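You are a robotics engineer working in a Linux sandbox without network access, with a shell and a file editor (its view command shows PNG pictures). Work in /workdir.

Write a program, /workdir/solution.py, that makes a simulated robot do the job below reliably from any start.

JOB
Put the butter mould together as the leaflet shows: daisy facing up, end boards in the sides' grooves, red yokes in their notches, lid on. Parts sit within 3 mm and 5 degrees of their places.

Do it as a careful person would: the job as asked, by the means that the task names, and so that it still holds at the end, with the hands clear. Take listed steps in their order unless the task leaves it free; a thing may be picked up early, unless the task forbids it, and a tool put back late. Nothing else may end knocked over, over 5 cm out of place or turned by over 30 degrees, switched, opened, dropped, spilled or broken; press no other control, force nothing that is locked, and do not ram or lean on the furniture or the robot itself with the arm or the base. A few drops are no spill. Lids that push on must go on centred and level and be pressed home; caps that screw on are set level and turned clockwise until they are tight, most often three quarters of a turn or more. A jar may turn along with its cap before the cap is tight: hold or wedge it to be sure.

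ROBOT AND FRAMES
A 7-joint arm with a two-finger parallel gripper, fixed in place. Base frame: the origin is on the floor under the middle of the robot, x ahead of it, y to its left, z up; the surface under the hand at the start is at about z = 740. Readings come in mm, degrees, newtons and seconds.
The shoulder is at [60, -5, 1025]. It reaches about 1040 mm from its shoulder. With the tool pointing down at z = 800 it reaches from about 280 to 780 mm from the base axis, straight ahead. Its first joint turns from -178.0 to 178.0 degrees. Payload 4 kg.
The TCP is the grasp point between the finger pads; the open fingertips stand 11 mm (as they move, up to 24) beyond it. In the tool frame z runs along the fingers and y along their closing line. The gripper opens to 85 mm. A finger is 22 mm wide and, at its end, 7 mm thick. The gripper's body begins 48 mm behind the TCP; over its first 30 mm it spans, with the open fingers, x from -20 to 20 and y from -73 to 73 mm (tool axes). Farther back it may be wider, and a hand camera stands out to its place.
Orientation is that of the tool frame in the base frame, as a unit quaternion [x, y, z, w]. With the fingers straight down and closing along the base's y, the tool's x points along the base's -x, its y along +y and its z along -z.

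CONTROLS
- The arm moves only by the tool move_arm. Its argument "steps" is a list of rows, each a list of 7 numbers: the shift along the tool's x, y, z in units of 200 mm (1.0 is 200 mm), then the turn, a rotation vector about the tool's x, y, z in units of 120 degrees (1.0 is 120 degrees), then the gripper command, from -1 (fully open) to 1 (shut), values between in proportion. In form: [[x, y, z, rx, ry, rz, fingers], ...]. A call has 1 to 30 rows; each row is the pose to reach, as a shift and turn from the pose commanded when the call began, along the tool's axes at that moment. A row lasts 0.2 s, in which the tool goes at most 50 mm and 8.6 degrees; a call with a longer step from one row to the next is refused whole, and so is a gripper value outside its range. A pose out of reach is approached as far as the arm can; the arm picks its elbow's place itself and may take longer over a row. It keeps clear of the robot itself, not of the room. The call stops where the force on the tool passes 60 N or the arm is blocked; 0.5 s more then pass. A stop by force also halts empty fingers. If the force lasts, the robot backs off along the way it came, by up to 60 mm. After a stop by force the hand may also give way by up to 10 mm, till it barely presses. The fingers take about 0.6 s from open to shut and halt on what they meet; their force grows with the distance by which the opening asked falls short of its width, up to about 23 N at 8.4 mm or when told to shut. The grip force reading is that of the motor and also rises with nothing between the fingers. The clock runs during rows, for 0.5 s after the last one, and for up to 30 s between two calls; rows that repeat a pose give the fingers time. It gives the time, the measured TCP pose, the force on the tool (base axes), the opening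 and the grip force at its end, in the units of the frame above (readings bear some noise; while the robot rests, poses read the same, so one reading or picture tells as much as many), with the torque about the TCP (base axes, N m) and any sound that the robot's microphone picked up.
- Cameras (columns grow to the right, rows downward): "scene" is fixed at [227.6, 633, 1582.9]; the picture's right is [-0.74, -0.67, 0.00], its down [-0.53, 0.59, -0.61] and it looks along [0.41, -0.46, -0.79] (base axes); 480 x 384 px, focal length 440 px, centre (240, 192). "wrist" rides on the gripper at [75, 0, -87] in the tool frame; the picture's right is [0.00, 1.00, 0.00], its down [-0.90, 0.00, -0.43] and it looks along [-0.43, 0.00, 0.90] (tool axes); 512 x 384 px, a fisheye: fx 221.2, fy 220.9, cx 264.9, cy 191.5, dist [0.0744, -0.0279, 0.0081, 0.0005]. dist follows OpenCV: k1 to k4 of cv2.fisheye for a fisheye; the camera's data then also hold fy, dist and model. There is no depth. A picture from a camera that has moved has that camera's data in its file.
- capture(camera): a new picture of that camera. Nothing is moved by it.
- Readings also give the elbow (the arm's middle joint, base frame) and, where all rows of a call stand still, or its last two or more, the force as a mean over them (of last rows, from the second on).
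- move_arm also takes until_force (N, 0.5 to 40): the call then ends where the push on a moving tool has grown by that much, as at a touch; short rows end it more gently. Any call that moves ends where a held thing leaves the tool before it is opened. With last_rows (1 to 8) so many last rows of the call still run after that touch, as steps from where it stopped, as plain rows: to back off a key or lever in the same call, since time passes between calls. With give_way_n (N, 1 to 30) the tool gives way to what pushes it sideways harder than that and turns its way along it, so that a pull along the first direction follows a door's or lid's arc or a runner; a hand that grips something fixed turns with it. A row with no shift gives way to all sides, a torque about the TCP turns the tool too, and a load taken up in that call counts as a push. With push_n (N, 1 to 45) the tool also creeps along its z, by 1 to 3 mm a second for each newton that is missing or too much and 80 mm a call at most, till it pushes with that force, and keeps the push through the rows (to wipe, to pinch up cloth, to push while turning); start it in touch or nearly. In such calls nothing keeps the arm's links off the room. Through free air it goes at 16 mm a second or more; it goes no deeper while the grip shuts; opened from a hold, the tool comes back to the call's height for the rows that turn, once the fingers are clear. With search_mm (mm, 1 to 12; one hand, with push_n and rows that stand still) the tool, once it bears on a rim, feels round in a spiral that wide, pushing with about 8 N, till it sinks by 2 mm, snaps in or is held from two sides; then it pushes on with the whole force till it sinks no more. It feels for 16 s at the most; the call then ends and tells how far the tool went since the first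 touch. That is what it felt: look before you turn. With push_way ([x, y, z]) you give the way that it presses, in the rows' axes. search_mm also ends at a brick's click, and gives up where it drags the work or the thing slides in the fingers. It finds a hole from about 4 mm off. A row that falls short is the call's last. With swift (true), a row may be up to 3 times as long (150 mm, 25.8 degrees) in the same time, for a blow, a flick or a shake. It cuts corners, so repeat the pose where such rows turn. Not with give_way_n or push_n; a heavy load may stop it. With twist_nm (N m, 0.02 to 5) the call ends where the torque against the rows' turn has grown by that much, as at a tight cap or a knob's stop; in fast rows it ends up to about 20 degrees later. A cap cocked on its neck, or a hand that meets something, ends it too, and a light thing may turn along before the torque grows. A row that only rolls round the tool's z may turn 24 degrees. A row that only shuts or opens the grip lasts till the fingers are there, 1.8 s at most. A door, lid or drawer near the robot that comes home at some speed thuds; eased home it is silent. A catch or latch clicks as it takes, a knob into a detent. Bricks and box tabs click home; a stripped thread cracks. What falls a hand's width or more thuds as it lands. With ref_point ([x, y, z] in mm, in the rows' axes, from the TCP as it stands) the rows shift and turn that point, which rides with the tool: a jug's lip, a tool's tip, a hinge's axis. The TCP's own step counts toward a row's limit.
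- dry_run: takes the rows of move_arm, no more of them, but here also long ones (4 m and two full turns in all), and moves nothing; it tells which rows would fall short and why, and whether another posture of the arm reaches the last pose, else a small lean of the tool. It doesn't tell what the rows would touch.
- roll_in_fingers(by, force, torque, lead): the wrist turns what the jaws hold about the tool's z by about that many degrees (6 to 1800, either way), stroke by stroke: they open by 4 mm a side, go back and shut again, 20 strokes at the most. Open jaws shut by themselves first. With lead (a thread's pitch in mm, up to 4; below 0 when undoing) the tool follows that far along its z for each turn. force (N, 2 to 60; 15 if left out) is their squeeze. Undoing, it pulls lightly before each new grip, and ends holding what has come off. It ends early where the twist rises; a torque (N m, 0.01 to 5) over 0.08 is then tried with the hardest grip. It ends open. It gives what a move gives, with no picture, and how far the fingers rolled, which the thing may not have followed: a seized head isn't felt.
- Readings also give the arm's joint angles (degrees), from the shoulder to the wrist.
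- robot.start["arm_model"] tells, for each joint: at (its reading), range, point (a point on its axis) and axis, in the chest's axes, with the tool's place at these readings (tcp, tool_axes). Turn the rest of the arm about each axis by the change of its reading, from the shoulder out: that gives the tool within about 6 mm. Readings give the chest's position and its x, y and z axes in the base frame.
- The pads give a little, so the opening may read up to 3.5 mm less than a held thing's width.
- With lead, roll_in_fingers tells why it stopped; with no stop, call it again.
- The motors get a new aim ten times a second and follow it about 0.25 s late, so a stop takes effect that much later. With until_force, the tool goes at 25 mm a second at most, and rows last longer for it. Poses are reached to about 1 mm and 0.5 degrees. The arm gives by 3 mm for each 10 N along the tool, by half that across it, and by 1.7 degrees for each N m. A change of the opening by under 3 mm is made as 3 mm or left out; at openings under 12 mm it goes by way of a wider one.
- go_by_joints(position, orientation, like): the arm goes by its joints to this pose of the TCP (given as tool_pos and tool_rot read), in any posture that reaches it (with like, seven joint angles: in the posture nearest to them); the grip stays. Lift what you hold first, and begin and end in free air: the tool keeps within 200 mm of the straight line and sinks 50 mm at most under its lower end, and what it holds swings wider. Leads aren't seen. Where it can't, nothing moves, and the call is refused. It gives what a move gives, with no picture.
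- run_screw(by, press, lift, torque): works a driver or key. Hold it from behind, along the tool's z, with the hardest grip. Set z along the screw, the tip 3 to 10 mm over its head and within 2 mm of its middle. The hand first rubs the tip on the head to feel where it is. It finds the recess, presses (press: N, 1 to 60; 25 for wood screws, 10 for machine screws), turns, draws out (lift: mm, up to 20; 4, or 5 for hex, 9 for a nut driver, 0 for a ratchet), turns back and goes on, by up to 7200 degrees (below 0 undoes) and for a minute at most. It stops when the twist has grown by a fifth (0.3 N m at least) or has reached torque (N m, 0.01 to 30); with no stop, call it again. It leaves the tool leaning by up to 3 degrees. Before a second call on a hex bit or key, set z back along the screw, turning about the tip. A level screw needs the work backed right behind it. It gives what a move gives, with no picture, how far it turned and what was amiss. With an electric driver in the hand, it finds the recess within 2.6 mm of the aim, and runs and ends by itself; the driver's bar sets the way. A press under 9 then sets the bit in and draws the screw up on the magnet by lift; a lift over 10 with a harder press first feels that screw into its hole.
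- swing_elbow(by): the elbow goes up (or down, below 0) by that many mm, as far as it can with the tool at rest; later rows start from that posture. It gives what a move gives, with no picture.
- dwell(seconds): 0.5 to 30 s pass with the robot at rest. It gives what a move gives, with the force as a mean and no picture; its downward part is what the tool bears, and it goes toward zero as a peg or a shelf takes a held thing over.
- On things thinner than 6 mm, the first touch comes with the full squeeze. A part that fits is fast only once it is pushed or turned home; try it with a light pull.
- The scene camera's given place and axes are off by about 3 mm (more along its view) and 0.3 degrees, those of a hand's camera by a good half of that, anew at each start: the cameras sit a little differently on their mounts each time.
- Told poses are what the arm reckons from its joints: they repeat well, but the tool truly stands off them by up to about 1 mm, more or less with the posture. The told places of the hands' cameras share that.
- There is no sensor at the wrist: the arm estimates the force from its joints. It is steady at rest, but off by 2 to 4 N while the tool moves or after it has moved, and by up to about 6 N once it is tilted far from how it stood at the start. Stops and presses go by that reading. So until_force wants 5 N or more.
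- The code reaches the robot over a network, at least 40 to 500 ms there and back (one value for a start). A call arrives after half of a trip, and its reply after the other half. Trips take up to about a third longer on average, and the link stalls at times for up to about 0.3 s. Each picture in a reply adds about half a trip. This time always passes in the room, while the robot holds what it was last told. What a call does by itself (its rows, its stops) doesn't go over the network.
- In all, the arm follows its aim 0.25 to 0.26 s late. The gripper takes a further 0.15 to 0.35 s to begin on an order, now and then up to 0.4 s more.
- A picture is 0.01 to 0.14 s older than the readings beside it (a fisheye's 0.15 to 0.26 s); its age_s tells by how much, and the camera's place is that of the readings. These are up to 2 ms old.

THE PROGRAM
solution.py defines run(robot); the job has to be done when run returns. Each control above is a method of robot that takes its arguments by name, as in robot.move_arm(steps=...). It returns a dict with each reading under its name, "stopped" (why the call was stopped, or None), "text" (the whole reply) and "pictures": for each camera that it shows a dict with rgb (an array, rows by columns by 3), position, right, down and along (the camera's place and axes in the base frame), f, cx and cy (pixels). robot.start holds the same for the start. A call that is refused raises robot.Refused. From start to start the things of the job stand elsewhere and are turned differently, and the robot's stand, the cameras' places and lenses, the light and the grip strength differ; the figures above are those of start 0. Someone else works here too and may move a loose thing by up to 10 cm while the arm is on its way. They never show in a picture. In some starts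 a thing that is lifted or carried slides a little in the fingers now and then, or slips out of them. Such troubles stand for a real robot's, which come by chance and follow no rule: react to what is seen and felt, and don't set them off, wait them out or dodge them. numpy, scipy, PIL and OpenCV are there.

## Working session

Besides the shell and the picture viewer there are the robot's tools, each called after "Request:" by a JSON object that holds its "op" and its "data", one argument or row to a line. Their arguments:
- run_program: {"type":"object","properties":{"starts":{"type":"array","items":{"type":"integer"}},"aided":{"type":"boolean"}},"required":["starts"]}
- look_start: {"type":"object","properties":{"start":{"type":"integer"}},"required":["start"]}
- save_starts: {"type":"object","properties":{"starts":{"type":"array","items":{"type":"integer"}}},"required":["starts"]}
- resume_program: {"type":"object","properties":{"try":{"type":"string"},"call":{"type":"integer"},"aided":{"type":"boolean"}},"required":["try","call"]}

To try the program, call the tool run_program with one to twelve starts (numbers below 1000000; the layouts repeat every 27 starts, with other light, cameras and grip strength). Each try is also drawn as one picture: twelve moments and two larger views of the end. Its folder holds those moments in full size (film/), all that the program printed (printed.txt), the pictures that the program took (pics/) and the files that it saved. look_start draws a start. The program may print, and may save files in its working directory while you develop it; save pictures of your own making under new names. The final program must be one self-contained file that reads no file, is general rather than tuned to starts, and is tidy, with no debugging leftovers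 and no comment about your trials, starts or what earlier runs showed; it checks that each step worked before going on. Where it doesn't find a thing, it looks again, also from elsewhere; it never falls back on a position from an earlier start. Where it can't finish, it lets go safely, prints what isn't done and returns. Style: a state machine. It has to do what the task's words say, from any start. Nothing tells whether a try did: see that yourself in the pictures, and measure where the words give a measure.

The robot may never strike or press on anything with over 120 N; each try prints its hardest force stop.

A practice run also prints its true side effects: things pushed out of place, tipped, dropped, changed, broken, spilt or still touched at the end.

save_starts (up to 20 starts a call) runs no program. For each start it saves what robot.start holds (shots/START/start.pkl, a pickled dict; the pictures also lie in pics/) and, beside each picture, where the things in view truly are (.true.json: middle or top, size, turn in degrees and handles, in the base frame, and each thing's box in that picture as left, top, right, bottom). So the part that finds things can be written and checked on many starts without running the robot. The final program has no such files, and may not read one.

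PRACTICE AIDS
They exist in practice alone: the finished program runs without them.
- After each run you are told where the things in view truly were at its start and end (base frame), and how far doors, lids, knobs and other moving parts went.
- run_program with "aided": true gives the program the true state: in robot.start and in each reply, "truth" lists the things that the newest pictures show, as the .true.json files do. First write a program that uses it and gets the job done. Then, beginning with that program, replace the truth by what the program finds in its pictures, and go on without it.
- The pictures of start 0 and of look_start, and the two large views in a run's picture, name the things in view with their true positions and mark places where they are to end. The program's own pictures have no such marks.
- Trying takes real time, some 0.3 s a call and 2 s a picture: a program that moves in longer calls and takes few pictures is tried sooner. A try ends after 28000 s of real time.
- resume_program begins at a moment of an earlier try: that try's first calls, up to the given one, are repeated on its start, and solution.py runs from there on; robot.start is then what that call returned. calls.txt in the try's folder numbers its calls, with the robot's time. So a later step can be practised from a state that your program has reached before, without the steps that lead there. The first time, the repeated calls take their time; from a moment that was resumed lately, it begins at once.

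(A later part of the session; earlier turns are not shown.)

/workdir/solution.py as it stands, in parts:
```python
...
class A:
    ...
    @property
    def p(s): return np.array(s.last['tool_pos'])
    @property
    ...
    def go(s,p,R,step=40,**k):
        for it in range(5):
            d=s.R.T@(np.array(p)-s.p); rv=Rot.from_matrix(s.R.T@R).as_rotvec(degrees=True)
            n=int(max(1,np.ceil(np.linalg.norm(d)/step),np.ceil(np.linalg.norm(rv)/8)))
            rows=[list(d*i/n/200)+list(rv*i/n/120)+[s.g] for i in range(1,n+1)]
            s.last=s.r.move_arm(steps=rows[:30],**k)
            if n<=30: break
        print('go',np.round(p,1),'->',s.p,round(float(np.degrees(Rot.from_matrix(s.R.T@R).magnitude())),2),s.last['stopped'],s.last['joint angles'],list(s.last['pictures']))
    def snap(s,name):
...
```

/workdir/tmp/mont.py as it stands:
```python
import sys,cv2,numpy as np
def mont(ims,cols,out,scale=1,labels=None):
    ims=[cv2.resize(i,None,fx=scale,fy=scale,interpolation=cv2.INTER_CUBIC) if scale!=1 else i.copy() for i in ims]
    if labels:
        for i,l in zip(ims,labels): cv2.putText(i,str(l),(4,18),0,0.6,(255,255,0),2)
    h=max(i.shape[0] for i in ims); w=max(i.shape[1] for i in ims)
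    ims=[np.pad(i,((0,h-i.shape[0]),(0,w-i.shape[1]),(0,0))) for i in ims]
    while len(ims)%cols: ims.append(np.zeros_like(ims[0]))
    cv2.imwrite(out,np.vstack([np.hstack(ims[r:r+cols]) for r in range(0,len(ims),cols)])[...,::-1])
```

View /workdir/tmp/a.png

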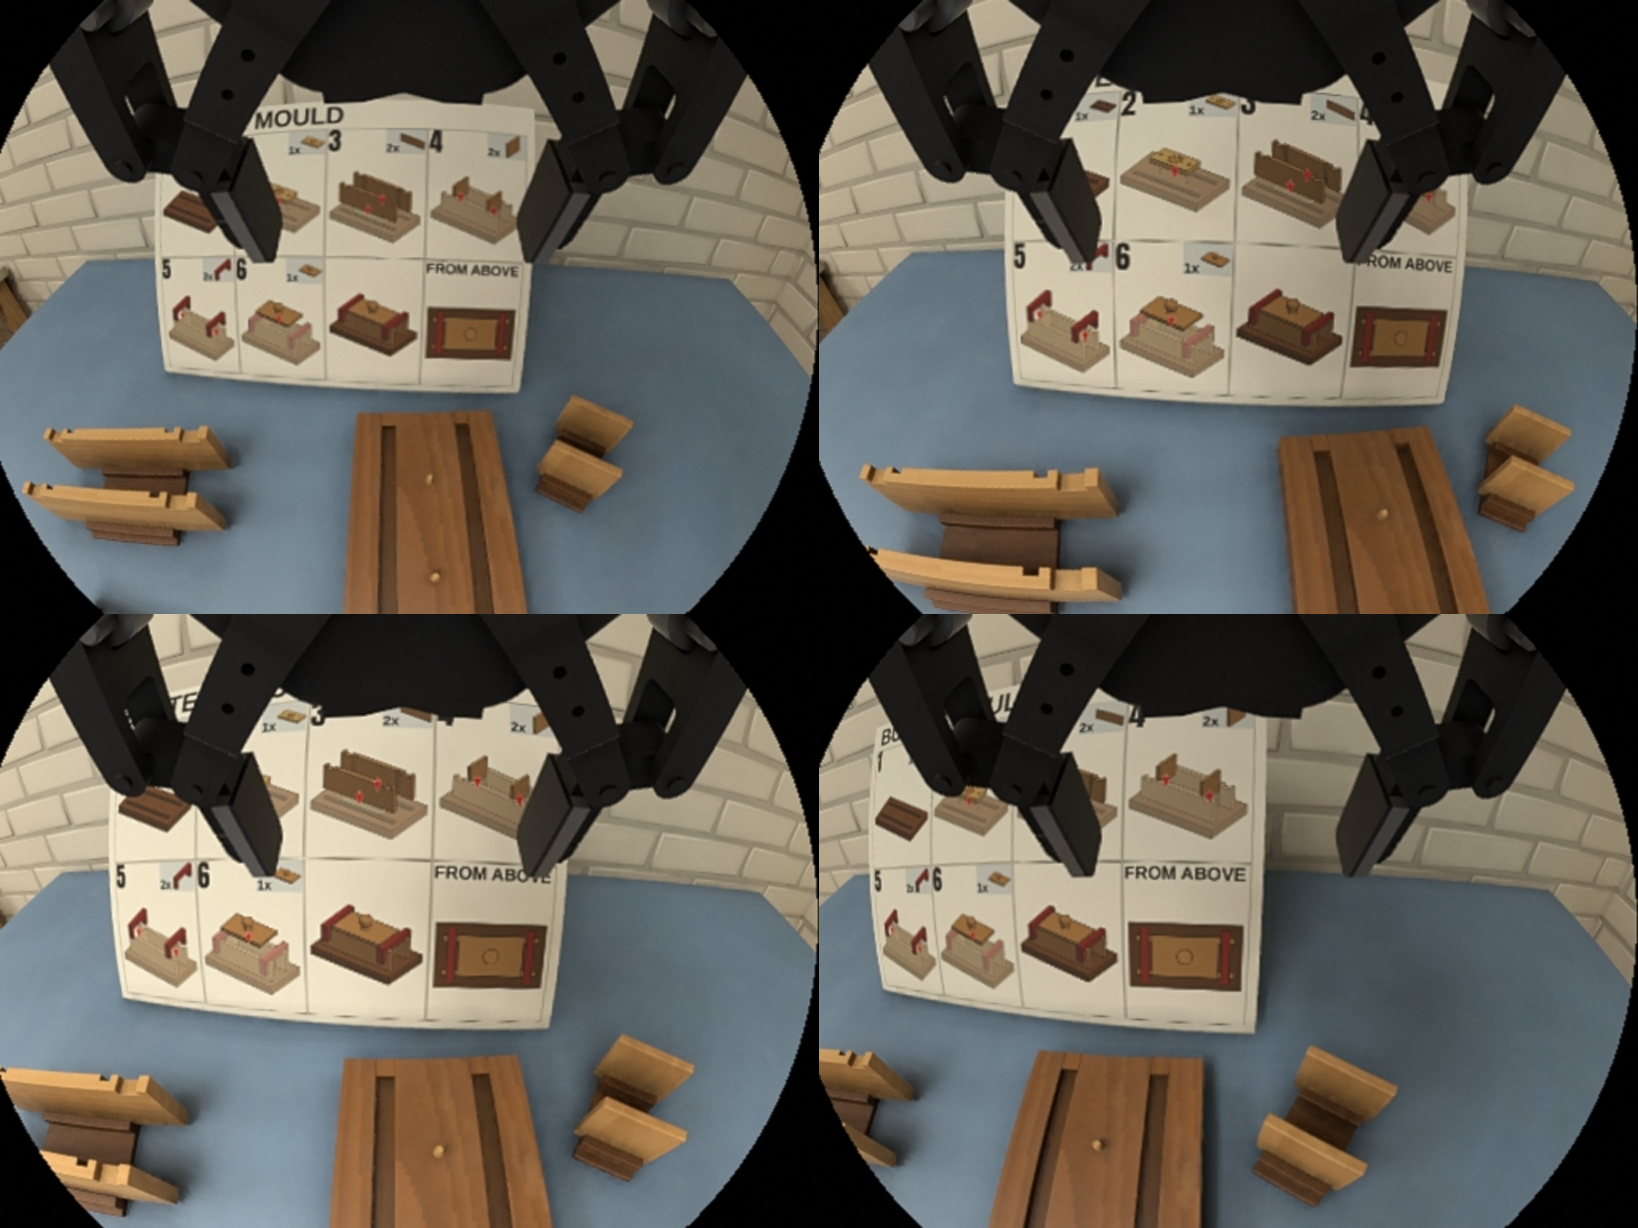

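View /workdir/tmp/b.png

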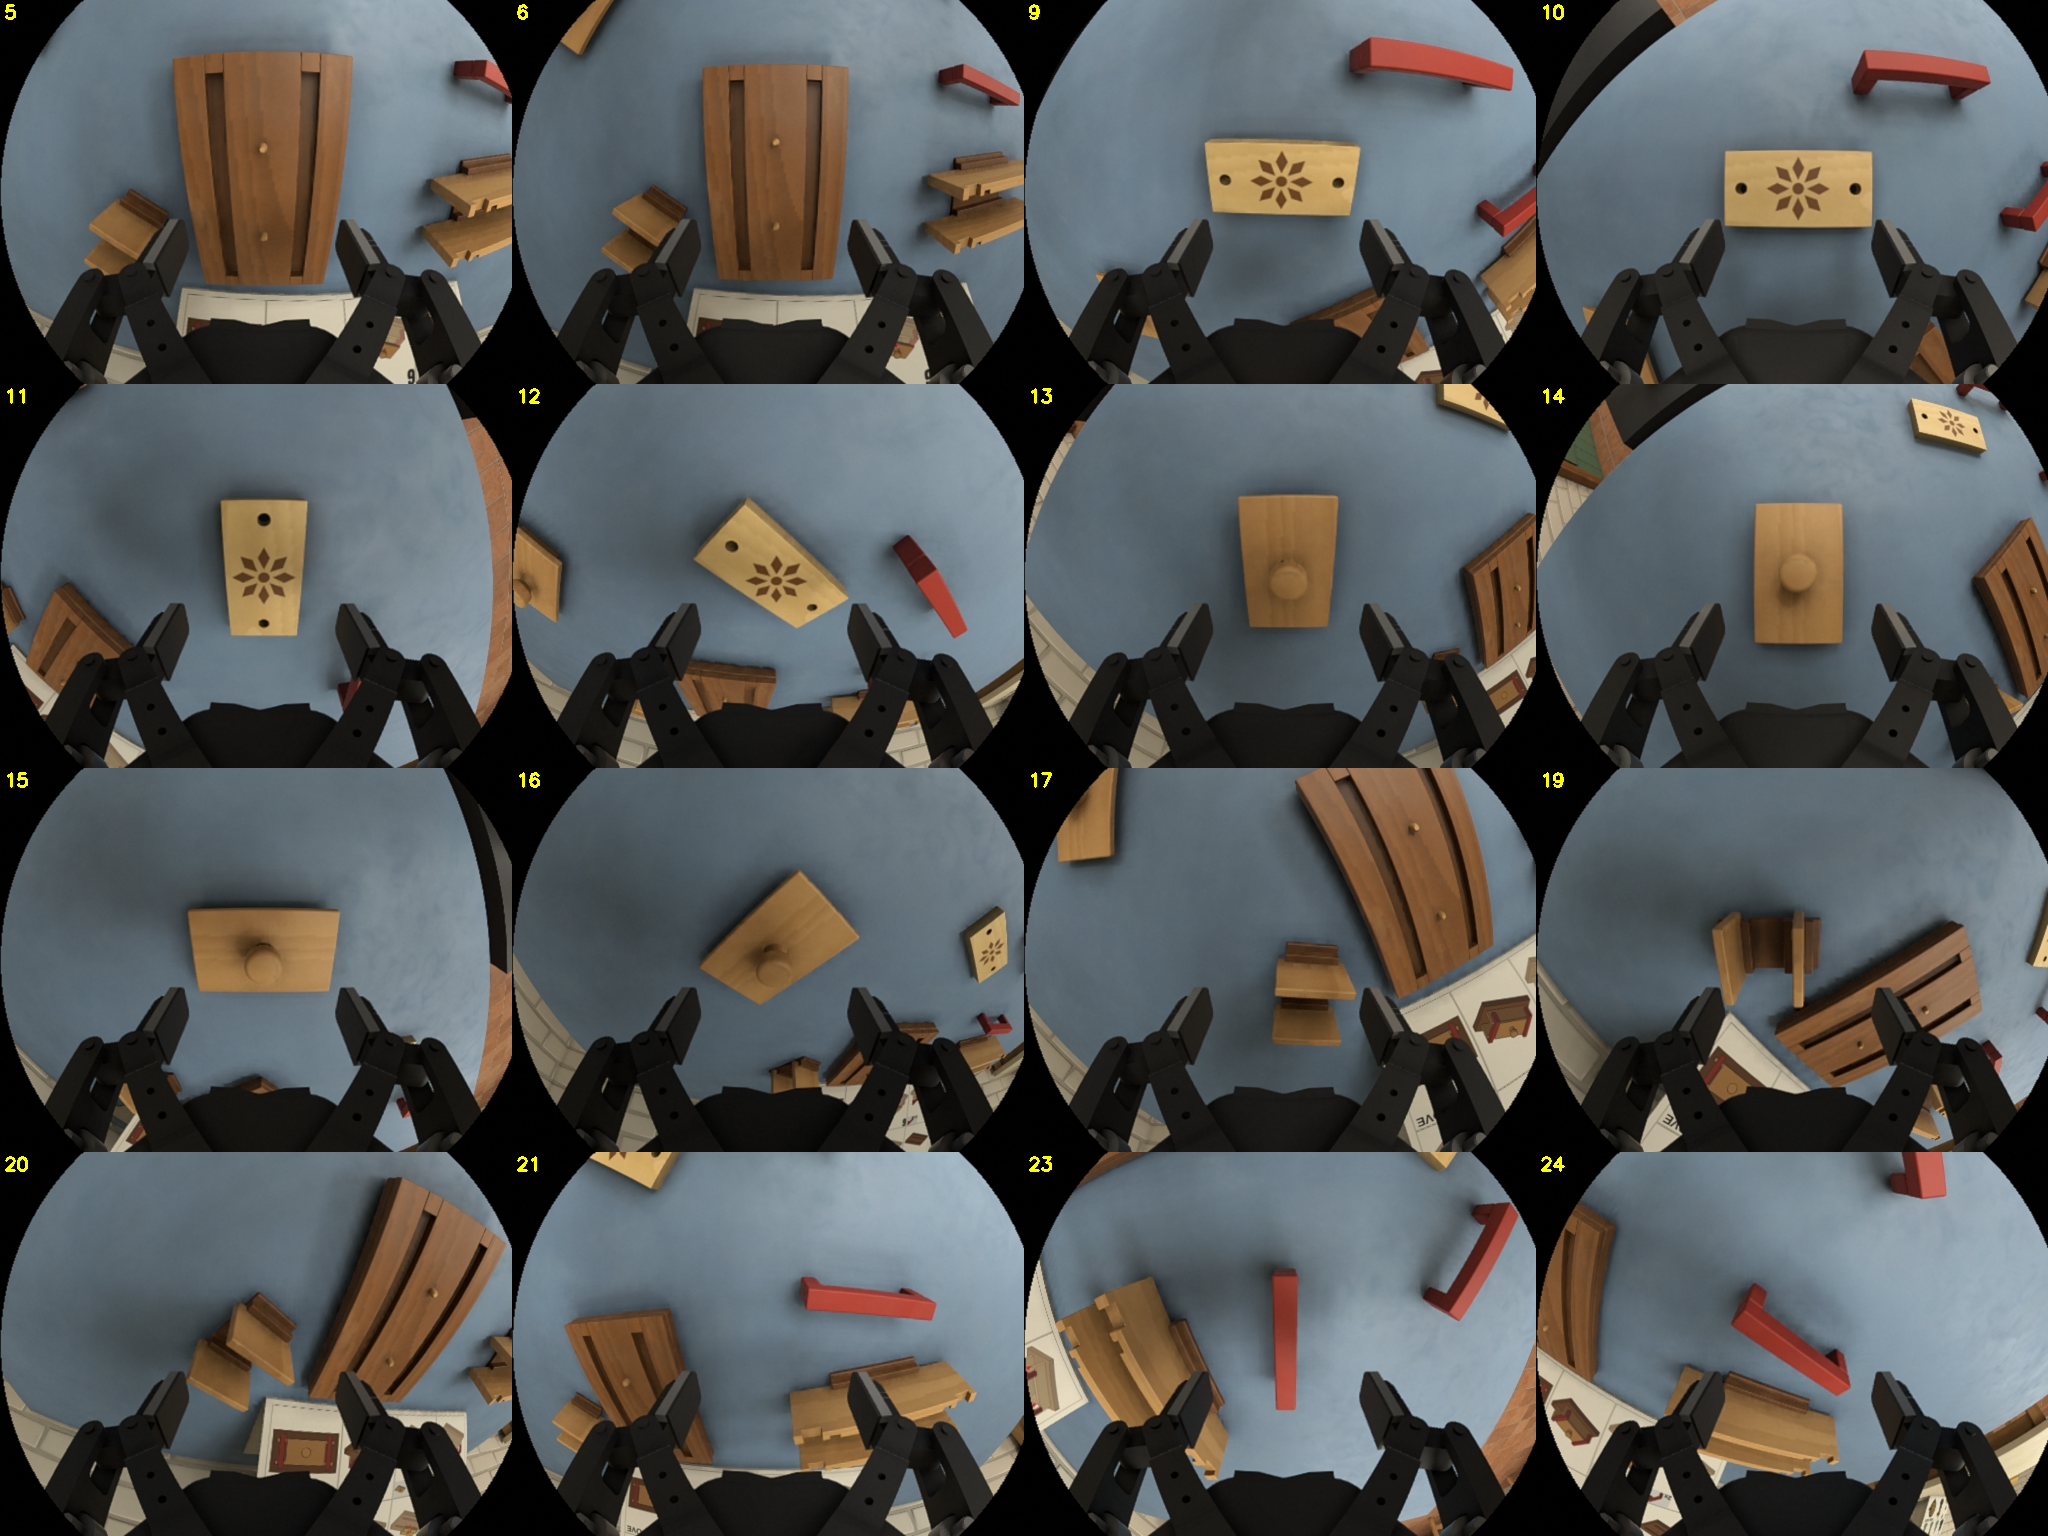

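```bash
cd /workdir; cat > tmp/kin.py <<'E'
import numpy as np
from scipy.spatial.transform import Rotation as Rot
def rot(axis,deg):
    a=np.radians(deg); x,y,z=axis
    K=np.array([[0,-z,y],[z,0,-x],[-y,x,0]])
    return np.eye(3)+np.sin(a)*K+(1-np.cos(a))*K@K
class Kin:
    def __init__(s,start):
        m=start['arm_model']; C=np.array(start['chest axes']).T; c=np.array(start['chest position'])
        s.q0=np.array(m['at']); s.rng=np.array(m['range'])
        s.pt=np.array(m['point'])@C.T+c; s.ax=np.array(m['axis'])@C.T; s.ax/=np.linalg.norm(s.ax,axis=1)[:,None]
        s.p0=C@np.array(m['tcp'])+c; s.R0=C@np.array(m['tool_axes']).T
    def fk(s,q):
        R=np.eye(3); t=np.zeros(3); P=[];A=[]
        for i in range(7):
            P.append(R@s.pt[i]+t); A.append(R@s.ax[i])
            r=rot(s.ax[i],q[i]-s.q0[i]); t=t+R@(s.pt[i]-r@s.pt[i]); R=R@r
        return R@s.p0+t,R@s.R0,np.array(P),np.array(A)
if __name__=='__main__':
    import pickle
    np.set_printoptions(precision=2,suppress=True)
    for n in (0,1,5):
        k=Kin(pickle.load(open(f'../shots/{n}/start.pkl','rb')))
        p,R,P,A=k.fk(np.zeros(7)); print(p,R,P,A,sep='\n') if n==0 else print(p,P[1])
    k=Kin(pickle.load(open(f'../shots/0/start.pkl','rb')))
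    print(k.fk([35.8, 31.5, 41.3, 79.0, -20.5, 77.1, -174.2])[0],[550.4,99.8,999.3])
    print(k.fk([88.8, 70.0, 93.5, 128.9, -83.5, 70.2, -129.6])[0],[399.9,213.9,804.])
    print(k.fk([56.8, 75.6, 93.7, 41.0, -84.4, 98.4, -175.7])[0],[614.3,427.3,880. ])
    for n in range(27):
        d=pickle.load(open(f'../shots/{n}/start.pkl','rb')); print(n,d['joint angles'],d['tool_rot'])
E
cd tmp; python3 kin.py; cat ../runs/004_start0/calls.txt | head -8 | cut -c1-250
```

```text
[  60.05    1.32 2069.54]
[[-1.  0.  0.]
 [-0. -1. -0.]
 [ 0. -0.  1.]]
[[  60.1     0.02  896.5 ]
 [  60.08   -5.38 1024.9 ]
 [  60.14  -11.76 1235.3 ]
 [  60.09   -5.39 1445.67]
 [  60.09    0.97 1654.07]
 [  60.08    1.17 1760.04]
 [  60.08    1.34 1927.54]]
[[ 0.  0.  1.]
 [-0.  1.  0.]
 [-0.  0. -1.]
 [-0.  1.  0.]
 [-0. -0. -1.]
 [-0.  1.  0.]
 [-0.  0. -1.]]
[  60.08    1.28 2069.55] [  59.97   -5.49 1024.9 ]
[  60.04    1.39 2069.39] [  59.96   -5.29 1024.8 ]
[550.37  99.34 999.75] [550.4, 99.8, 999.3]
[399.85 214.02 804.19] [399.9, 213.9, 804.0]
[614.82 427.23 880.66] [614.3, 427.3, 880.0]
0 [-3.0, 28.6, 38.8, 79.1, -17.8, 78.4, -138.1] [-0.001, 1.0, 0.0, 0.0]
1 [-24.8, 24.4, -62.8, 89.8, 22.0, 79.3, 140.0] [0.0, 1.0, 0.0, 0.0]
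2 [0.6, 28.2, 39.6, 78.2, -17.9, 79.7, -141.3] [0.0, 1.0, 0.0, 0.001]
3 [43.3, 25.4, -2.1, 83.3, 1.0, 71.2, 134.5] [0.0, 1.0, 0.001, 0.0]
4 [-39.6, 46.9, -81.4, 82.6, 46.3, 88.8, 140.9] [0.0, 1.0, 0.0, 0.0]
5 [130.9, -41.1, 87.7, 96.2, 41.2, 86.7, 133.2] [0.001, 1.0, 0.0, 0.001]
6 [47.5, 15.6, -2.5, 87.8, 0.7, 76.7, 129.9] [0.0, 1.0, 0.0, 0.0]
7 [44.2, 26.1, -1.6, 79.8, 0.7, 74.1, 134.2] [-0.001, 1.0, 0.001, 0.0]
8 [24.4, 9.8, -16.4, 91.9, 2.8, 78.6, 138.9] [0.0, 1.0, 0.0, 0.0]
9 [33.9, 14.3, -9.4, 83.1, 2.2, 82.7, 136.5] [0.002, 1.0, 0.001, -0.001]
10 [20.0, 29.0, 43.8, 80.8, -20.1, 78.1, -155.7] [0.0, 1.0, 0.0, 0.001]
11 [-39.2, 12.6, 6.4, 89.2, -1.4, 78.4, -134.3] [0.0, 1.0, 0.001, 0.0]
12 [-10.2, 20.5, -48.3, 87.0, 15.5, 79.4, 140.9] [0.0, 1.0, 0.0, 0.0]
13 [61.5, 22.1, 0.0, 83.1, 0.0, 74.9, 118.5] [0.0, 1.0, 0.0, 0.0]
14 [-34.3, 25.1, -64.3, 90.7, 22.9, 78.7, 147.5] [0.001, 1.0, 0.0, 0.0]
15 [49.1, 15.3, -2.1, 85.3, 0.5, 79.4, 128.8] [-0.001, 1.0, 0.0, 0.0]
16 [1.2, 19.3, -34.8, 95.3, 11.6, 69.0, 141.4] [0.0, 1.0, 0.0, 0.001]
17 [67.1, 20.3, -0.4, 84.3, 0.2, 75.4, 112.4] [0.0, 1.0, 0.0, 0.0]
18 [18.2, 14.9, -23.0, 82.9, 5.8, 83.5, 138.8] [-0.001, 1.0, -0.001, -0.001]
19 [123.3, -43.4, 83.2, 93.2, 43.1, 92.3, 139.6] [0.0, 1.0, 0.0, 0.001]
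20 [-11.4, 21.5, -48.9, 88.1, 16.5, 77.8, 141.0] [0.0, 1.0, 0.0, 0.001]
21 [52.2, 15.9, -1.8, 86.3, 0.5, 77.8, 125.9] [0.0, 1.0, 0.0, 0.0]
22 [3.5, 22.3, -34.0, 80.4, 12.5, 81.1, 142.6] [-0.001, 1.0, -0.001, -0.001]
23 [-30.0, 24.6, -67.7, 84.1, 22.7, 86.3, 142.7] [0.0, 1.0, 0.0, 0.0]
24 [-29.6, 26.7, -63.7, 91.6, 24.5, 77.0, 142.8] [0.0, 1.0, 0.0, 0.001]
25 [-3.3, 17.7, -36.7, 91.2, 10.9, 74.6, 145.0] [0.0, 1.0, 0.0, 0.0]
26 [-6.6, 27.0, 34.3, 74.2, -14.7, 83.2, -140.2] [-0.001, 1.0, -0.002, -0.002]
1 2.4 s move_arm
2 2.4 s capture
3 4.0 s move_arm
4 4.1 s capture
5 6.2 s move_arm
6 6.2 s capture
7 7.4 s move_arm
8 7.5 s capture
```

```bash
cd /workdir; cat > tmp/head.py <<'E'
import numpy as np, pickle, time
from scipy.spatial.transform import Rotation as Rot
DOWN=np.diag([-1.,1,-1])
def Rz(d): return Rot.from_euler('z',d,degrees=True).as_matrix()
def Ry(d): return Rot.from_euler('y',d,degrees=True).as_matrix()
def Rx(d): return Rot.from_euler('x',d,degrees=True).as_matrix()
CAM=np.array([75.,0,-87])
def wrap(a): return (a+180)%360-180
def rot(axis,deg):
    a=np.radians(deg); x,y,z=axis
    K=np.array([[0,-z,y],[z,0,-x],[-y,x,0]])
    return np.eye(3)+np.sin(a)*K+(1-np.cos(a))*K@K
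class Kin:
    def __init__(s,start):
        m=start['arm_model']; C=np.array(start['chest axes']).T; c=np.array(start['chest position'])
        s.q0=np.array(m['at']); s.rng=np.array(m['range'])
        s.pt=np.array(m['point'])@C.T+c; s.ax=np.array(m['axis'])@C.T; s.ax/=np.linalg.norm(s.ax,axis=1)[:,None]
        s.p0=C@np.array(m['tcp'])+c; s.R0=C@np.array(m['tool_axes']).T
    def fk(s,q):
        R=np.eye(3); t=np.zeros(3); P=[];A=[]
        for i in range(7):
            P.append(R@s.pt[i]+t); A.append(R@s.ax[i])
            r=rot(s.ax[i],q[i]-s.q0[i]); t=t+R@(s.pt[i]-r@s.pt[i]); R=R@r
        return R@s.p0+t,R@s.R0,np.array(P),np.array(A)
    def ik(s,p,R):
        w=p-R[:,2]*309.5-[60,0,1025]; az=np.degrees(np.arctan2(w[1],w[0]))
        yaw=np.degrees(np.arctan2(-R[1,0],-R[0,0]))
        if np.linalg.norm(w)>731: return None
        for j3 in (0,20,-20,40,-40):
            q=np.array([az,50,j3,60,0,70,wrap(yaw-az+180)])
            f=[0,1,3,4,5,6]
            for it in range(40):
                pp,RR,P,A=s.fk(q)
                e=np.r_[p-pp,300*Rot.from_matrix(R@RR.T).as_rotvec()]
                if np.linalg.norm(e)<.05: break
                J=np.vstack([np.cross(A,pp-P).T,300*A.T])[:,f]
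                d=np.degrees(np.linalg.solve(J.T@J+np.eye(6)*4,J.T@e))
                q[f]+=d*min(1,20/abs(d).max()); q[3]=max(q[3],4)
            else: continue
            q=wrap(q)
            if (q>s.rng[:,0]+8).all() and (q<s.rng[:,1]-8).all(): return q
class A:
    def __init__(s,robot):
        s.r=robot; s.last=robot.start; s.g=-1; s.shots=[]; s.k=Kin(robot.start)
    @property
    def p(s): return np.array(s.last['tool_pos'])
    @property
    def R(s): return Rot.from_quat(s.last['tool_rot']).as_matrix()
    def rep(s,w,p,R):
        print(w,s.last['t'],np.round(s.p-p,1),round(float(np.degrees(Rot.from_matrix(s.R.T@R).magnitude())),2),s.last['stopped'],s.last['joint angles'],s.last['wrist_force'],s.last['gripper_width'])
    def go(s,p,R,step=40,**k):
        for it in range(5):
            d=s.R.T@(np.array(p)-s.p); rv=Rot.from_matrix(s.R.T@R).as_rotvec(degrees=True)
            n=int(max(1,np.ceil(np.linalg.norm(d)/step),np.ceil(np.linalg.norm(rv)/8)))
            rows=[list(d*i/n/200)+list(rv*i/n/120)+[s.g] for i in range(1,n+1)]
            s.last=s.r.move_arm(steps=rows[:30],**k)
            if n<=30: break
        s.rep('go',p,R)
    def grip(s,w):
        s.g=1-2*w/85; s.last=s.r.move_arm(steps=[[0]*6+[s.g]]); print('grip',w,s.last['gripper_width'],s.last['grasp_force'],s.last['t'])
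    def jump(s,p,R):
        p=np.array(p,float); q=s.k.ik(p,R)
        if q is None: print('no ik',p); return False
        try: s.last=s.r.go_by_joints(position=list(p),orientation=list(Rot.from_matrix(R).as_quat()),like=list(q))
        except s.r.Refused as e: print('refused',e); return False
        print('  want',np.round(q,1)); s.rep('jump',p,R); return True
    def snap(s,name,cam='wrist'):
        r=s.r.capture(camera=cam)
        s.shots.append((name,r['pictures'][cam],s.last))
    def look(s,name,target,dist,yaw,pitch=0,roll=0):
        R=Rz(yaw)@Ry(-pitch)@Rx(roll)@DOWN
        along=R@np.array([-.43,0,.9027])
        c=np.array(target)-along*dist
        p=c-R@CAM
        if s.k.ik(p,R) is None or s.k.ik(p+[0,0,70],R) is None: print('no ik',name,yaw,pitch); return
        if not s.jump(p+[0,0,70],R): return
        s.go(p,R); s.r.dwell(seconds=.5); s.snap(name); s.go(p+[0,0,70],R)
E
cat tmp/head.py > solution.py; cat >> solution.py <<'E'
def run(robot):
    a=A(robot)
    T={}
    for t in robot.start['truth']: T.setdefault(t['name'],[]).append(t)
    a.jump([550,100,1000],Rz(90)@DOWN); print(a.last['text'])
    t=T['mould base'][0]
    for yaw in (0,90,180,270):
        for pitch in (0,-22): a.look('base',t['centre'],200,t['yaw']+yaw,pitch)
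    t=T['grooved side'][0]; u=np.array([np.cos(np.radians(t['yaw'])),np.sin(np.radians(t['yaw'])),0]); c=np.array(t['centre'])+[0,0,30]
    for sx in (-1,1):
        for yaw,pitch in ((0,0),(90,0),(180,0),(270,0),(90,25),(270,-25)):
            a.look('side',c+u*sx*65,140,t['yaw']+yaw,pitch)
    t=T['locking yoke'][1]
    for yaw,pitch in ((0,0),(90,0),(180,0),(270,0),(90,35),(270,35),(0,35)): a.look('yoke',np.array(t['centre'])+[0,0,10],155,t['yaw']+yaw,pitch)
    t=T['mould lid'][0]
    for yaw,pitch in ((0,0),(90,0),(180,0),(270,0),(90,40),(270,40),(0,40),(180,40)): a.look('lid',np.array(t['centre']),175,t['yaw']+yaw,pitch)
    t=T['end board'][0]
    for yaw,pitch in ((0,0),(90,0),(180,0),(270,0),(90,25),(180,25)): a.look('end',np.array(t['centre'])+[0,0,20],145,t['yaw']+yaw,pitch)
    t=T['daisy plate'][0]
    for yaw,pitch in ((0,0),(90,0),(180,0),(270,0),(90,30)): a.look('daisy',np.array(t['centre'])+[0,0,5],145,t['yaw']+yaw,pitch)
    a.jump([450,-300,850],Rz(90)@DOWN)
    for w in (85,70,54,40,28,16,8,0):
        a.grip(w); a.r.dwell(seconds=.5); a.snap('grip%d'%w)
    pickle.dump(a.shots,open('shots.pkl','wb'))
E
```

```text
(no output)
```

Request:
{"op": "run_program", "data": {
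  "starts": [0],
  "aided": true
}}

```text
start 0: the program ran to its end; ended at 408 s after 211 calls; force stops 0; side effects: none; picture: runs/005_start0/film.png
truly, at the start (base frame, mm): mould base middle [676.0, 174.0, 756.0], turned -180.0 degrees; daisy plate middle [409.0, 216.0, 747.0], turned -127.0 degrees; grooved side middle [657.0, 442.0, 776.0], turned -81.0 degrees; end board middle [710.0, 46.0, 771.0], turned -125.0 degrees; locking yoke middle [557.0, 411.0, 761.0], turned 85.0 degrees; grooved side middle [716.0, 452.0, 776.0], turned -81.0 degrees; end board middle [755.0, 14.0, 771.0], turned -125.0 degrees; locking yoke middle [398.0, 346.0, 761.0], turned 57.0 degrees; mould lid middle [446.0, -46.0, 764.0], turned 143.0 degrees; narrow drying stand middle [733.0, 30.0, 748.0], turned -125.0 degrees
truly, at the end (base frame, mm): mould base middle [676.0, 174.0, 756.0], turned -180.0 degrees; daisy plate middle [409.0, 216.0, 747.0], turned -127.0 degrees; grooved side middle [657.0, 442.0, 776.0], turned -81.0 degrees; end board middle [710.0, 46.0, 771.0], turned -125.0 degrees; locking yoke middle [557.0, 411.0, 761.0], turned 85.0 degrees; grooved side middle [716.0, 452.0, 776.0], turned -81.0 degrees; end board middle [755.0, 14.0, 771.0], turned -125.0 degrees; locking yoke middle [398.0, 346.0, 761.0], turned 57.0 degrees; mould lid middle [446.0, -46.0, 764.0], turned 143.0 degrees; narrow drying stand middle [733.0, 30.0, 748.0], turned -125.0 degrees
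  -6.8   44.2    0.    72.3  -27.3   54.4 -103.9]
jump 325.6 [-0.  -0.7 -0.4] 0.12 None [-6.2, 44.2, 1.3, 72.2, -28.4, 54.8, -103.1] [-0.9, -0.8, 0.2] 85.3
go 326.6 [1.2 0.5 1.1] 0.15 None [-6.9, 49.4, -0.2, 75.9, -30.7, 46.6, -98.4] [-1.1, -1.0, 1.3] 85.3
go 328.8 [-1.5  0.  -0.5] 0.11 None [-5.8, 44.1, 2.0, 72.6, -28.9, 54.8, -102.8] [-1.8, -0.8, -1.0] 85.3
  want [ 30.9  25.7   0.  110.9   0.   43.4  22.1]
jump 335.8 [0.2 0.1 0.5] 0.27 None [28.9, 25.7, -2.6, 110.9, 1.3, 43.3, 21.0] [1.2, 0.9, -0.2] 85.3
go 336.8 [-0.7 -0.9 -0.8] 0.42 None [30.7, 34.1, -0.7, 114.5, 1.4, 31.7, 20.7] [-1.7, -1.0, 0.6] 85.3
go 338.9 [0.4 0.4 0. ] 0.33 None [29.5, 25.7, -1.7, 110.9, 0.8, 43.2, 21.5] [-1.0, -0.1, -4.3] 85.3
  want [ 29.9  27.4   0.  107.8   0.   44.8 113.1]
jump 344.3 [-0.3 -0.1  0.1] 0.23 None [31.1, 27.3, 1.4, 108.0, -0.8, 44.7, 114.0] [1.0, -0.3, -0.5] 85.3
go 345.3 [ 0.2  0.  -0.6] 0.2 None [30.3, 35.3, 0.5, 111.5, -0.4, 33.2, 113.4] [0.2, -1.3, -0.4] 85.3
go 347.5 [ 0.3 -0.6  1. ] 0.46 None [31.4, 27.2, 2.0, 107.8, -1.1, 44.9, 113.8] [1.0, 0.1, -0.6] 85.3
  want [  32.2   28.1    0.   106.5    0.    45.4 -159.2]
jump 362.0 [-0.5  0.1  0.5] 0.16 None [32.3, 28.1, 0.0, 106.4, 0.1, 45.5, -159.3] [0.8, -0.5, -0.1] 85.3
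go 362.9 [ 0.7 -0.3 -0.9] 0.17 None [32.7, 36.0, 0.7, 110.0, -0.6, 34.1, -158.5] [-0.1, -1.6, 0.6] 85.3
go 365.2 [-0.3 -0.5  0.8] 0.26 None [33.4, 27.8, 1.7, 106.9, -1.0, 45.1, -158.2] [-0.7, 0.5, -0.3] 85.3
  want [ 33.2  26.5   0.  109.5   0.   44.  -70.2]
jump 370.4 [-0.1 -0.   0. ] 0.31 None [33.1, 26.5, 0.0, 109.5, -0.3, 44.1, -69.7] [1.4, -2.0, -1.0] 85.3
go 371.4 [ 0.5 -0.2  0.1] 0.57 None [33.9, 34.4, 0.7, 113.5, -0.3, 31.9, -70.4] [0.5, -1.3, -0.4] 85.3
go 373.7 [0.  0.1 0. ] 0.28 None [33.5, 26.5, 0.6, 109.5, -0.7, 44.1, -69.4] [-0.3, 0.1, 0.3] 85.3
  want [ 55.3  29.    0.  116.3  44.4  45.6  52.8]
jump 380.6 [-0.  -0.1  0.1] 0.16 None [54.3, 29.1, -1.4, 116.1, 45.1, 46.2, 52.1] [1.3, -0.1, -0.6] 85.3
go 381.7 [ 0.2  0.4 -0. ] 0.25 None [57.1, 38.3, 2.5, 119.0, 53.2, 36.3, 40.5] [2.3, -2.1, 0.2] 85.3
go 384.0 [-0.2 -0.3  0.5] 0.24 None [53.4, 28.9, -2.5, 116.4, 45.6, 46.2, 51.9] [1.0, -0.6, -0.3] 85.3
  want [-37.8  36.7   0.   93.4   0.   49.9 -52.3]
jump 389.9 [ 0.1 -0.2 -0.5] 0.11 None [-36.6, 36.8, 1.7, 93.4, -1.2, 49.9, -51.3] [-0.1, 1.5, 1.4] 85.3
grip 85 85.3 0.1 390.7
grip 70 69.9 0.0 393.1
grip 54 53.9 0.1 395.4
grip 40 40.0 0.1 397.8
grip 28 28.1 0.0 400.0
grip 16 15.9 0.0 402.3
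grip 8 8.1 0.0 404.6
grip 0 0.0 17.6 407.0
```

```bash
cd /workdir; grep -E "no ik|refused" runs/005_start0/printed.txt; cd tmp; python3 -c "
import pickle,numpy as np
from mont import mont
S=pickle.load(open('../runs/005_start0/shots.pkl','rb'))
print([(i,s[0]) for i,s in enumerate(S)])
idx=[i for i,s in enumerate(S) if s[0]=='side']
mont([S[i][1]['rgb'][20:330,60:470] for i in idx],4,'a.png',1.2,labels=idx)
"
```

```text
no ik base 0.0 -22
no ik side -81.0 0
no ik side 9.0 0
no ik side 99.0 0
no ik side 189.0 0
no ik side -81.0 0
no ik side 9.0 0
no ik side 99.0 0
no ik lid 323.0 40
[(0, 'base'), (1, 'base'), (2, 'base'), (3, 'base'), (4, 'base'), (5, 'base'), (6, 'base'), (7, 'side'), (8, 'side'), (9, 'side'), (10, 'side'), (11, 'side'), (12, 'yoke'), (13, 'yoke'), (14, 'yoke'), (15, 'yoke'), (16, 'yoke'), (17, 'yoke'), (18, 'yoke'), (19, 'lid'), (20, 'lid'), (21, 'lid'), (22, 'lid'), (23, 'lid'), (24, 'lid'), (25, 'lid'), (26, 'end'), (27, 'end'), (28, 'end'), (29, 'end'), (30, 'end'), (31, 'end'), (32, 'daisy'), (33, 'daisy'), (34, 'daisy'), (35, 'daisy'), (36, 'daisy'), (37, 'grip85'), (38, 'grip70'), (39, 'grip54'), (40, 'grip40'), (41, 'grip28'), (42, 'grip16'), (43, 'grip8'), (44, 'grip0')]
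```

View /workdir/tmp/a.png

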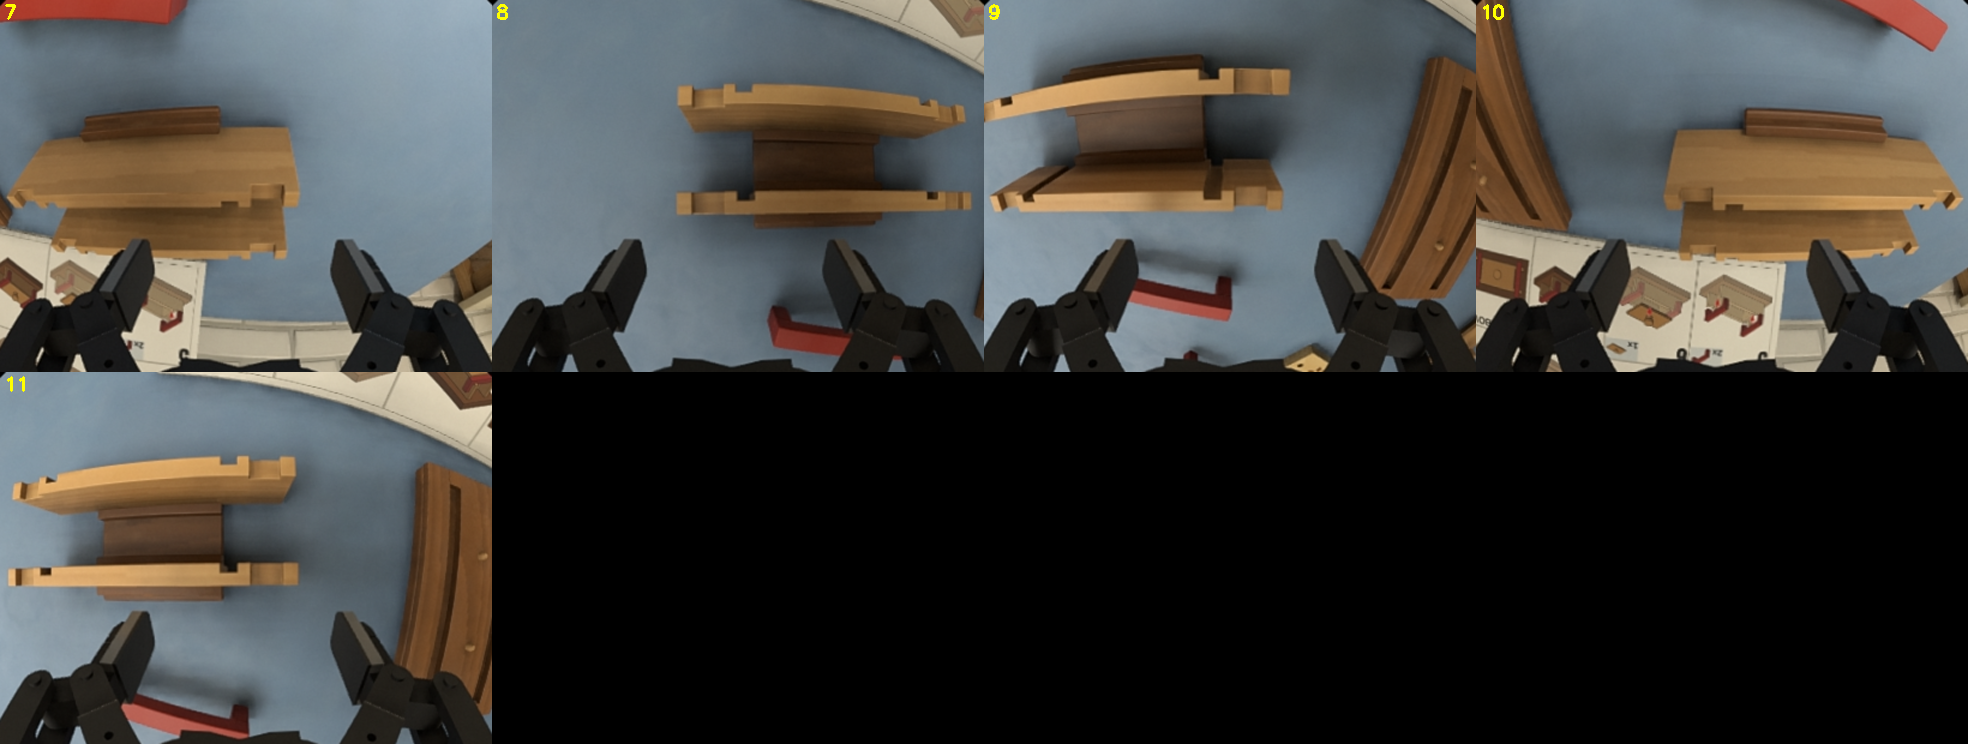

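```bash
cd /workdir/tmp; python3 -c "
import pickle,numpy as np
from mont import mont
S=pickle.load(open('../runs/005_start0/shots.pkl','rb'))
idx=[12,13,16,17,20,23,24,25,26,27,30,36]
mont([S[i][1]['rgb'][90:280,145:385] for i in idx],4,'a.png',2,labels=idx)
idx=[38,39,40,41,42,43]
mont([np.clip(S[i][1]['rgb'][160:384,60:470]*1.7,0,255).astype(np.uint8) for i in idx],3,'b.png',1.2,labels=[S[i][0] for i in idx])
"
```

```text
(no output)
```

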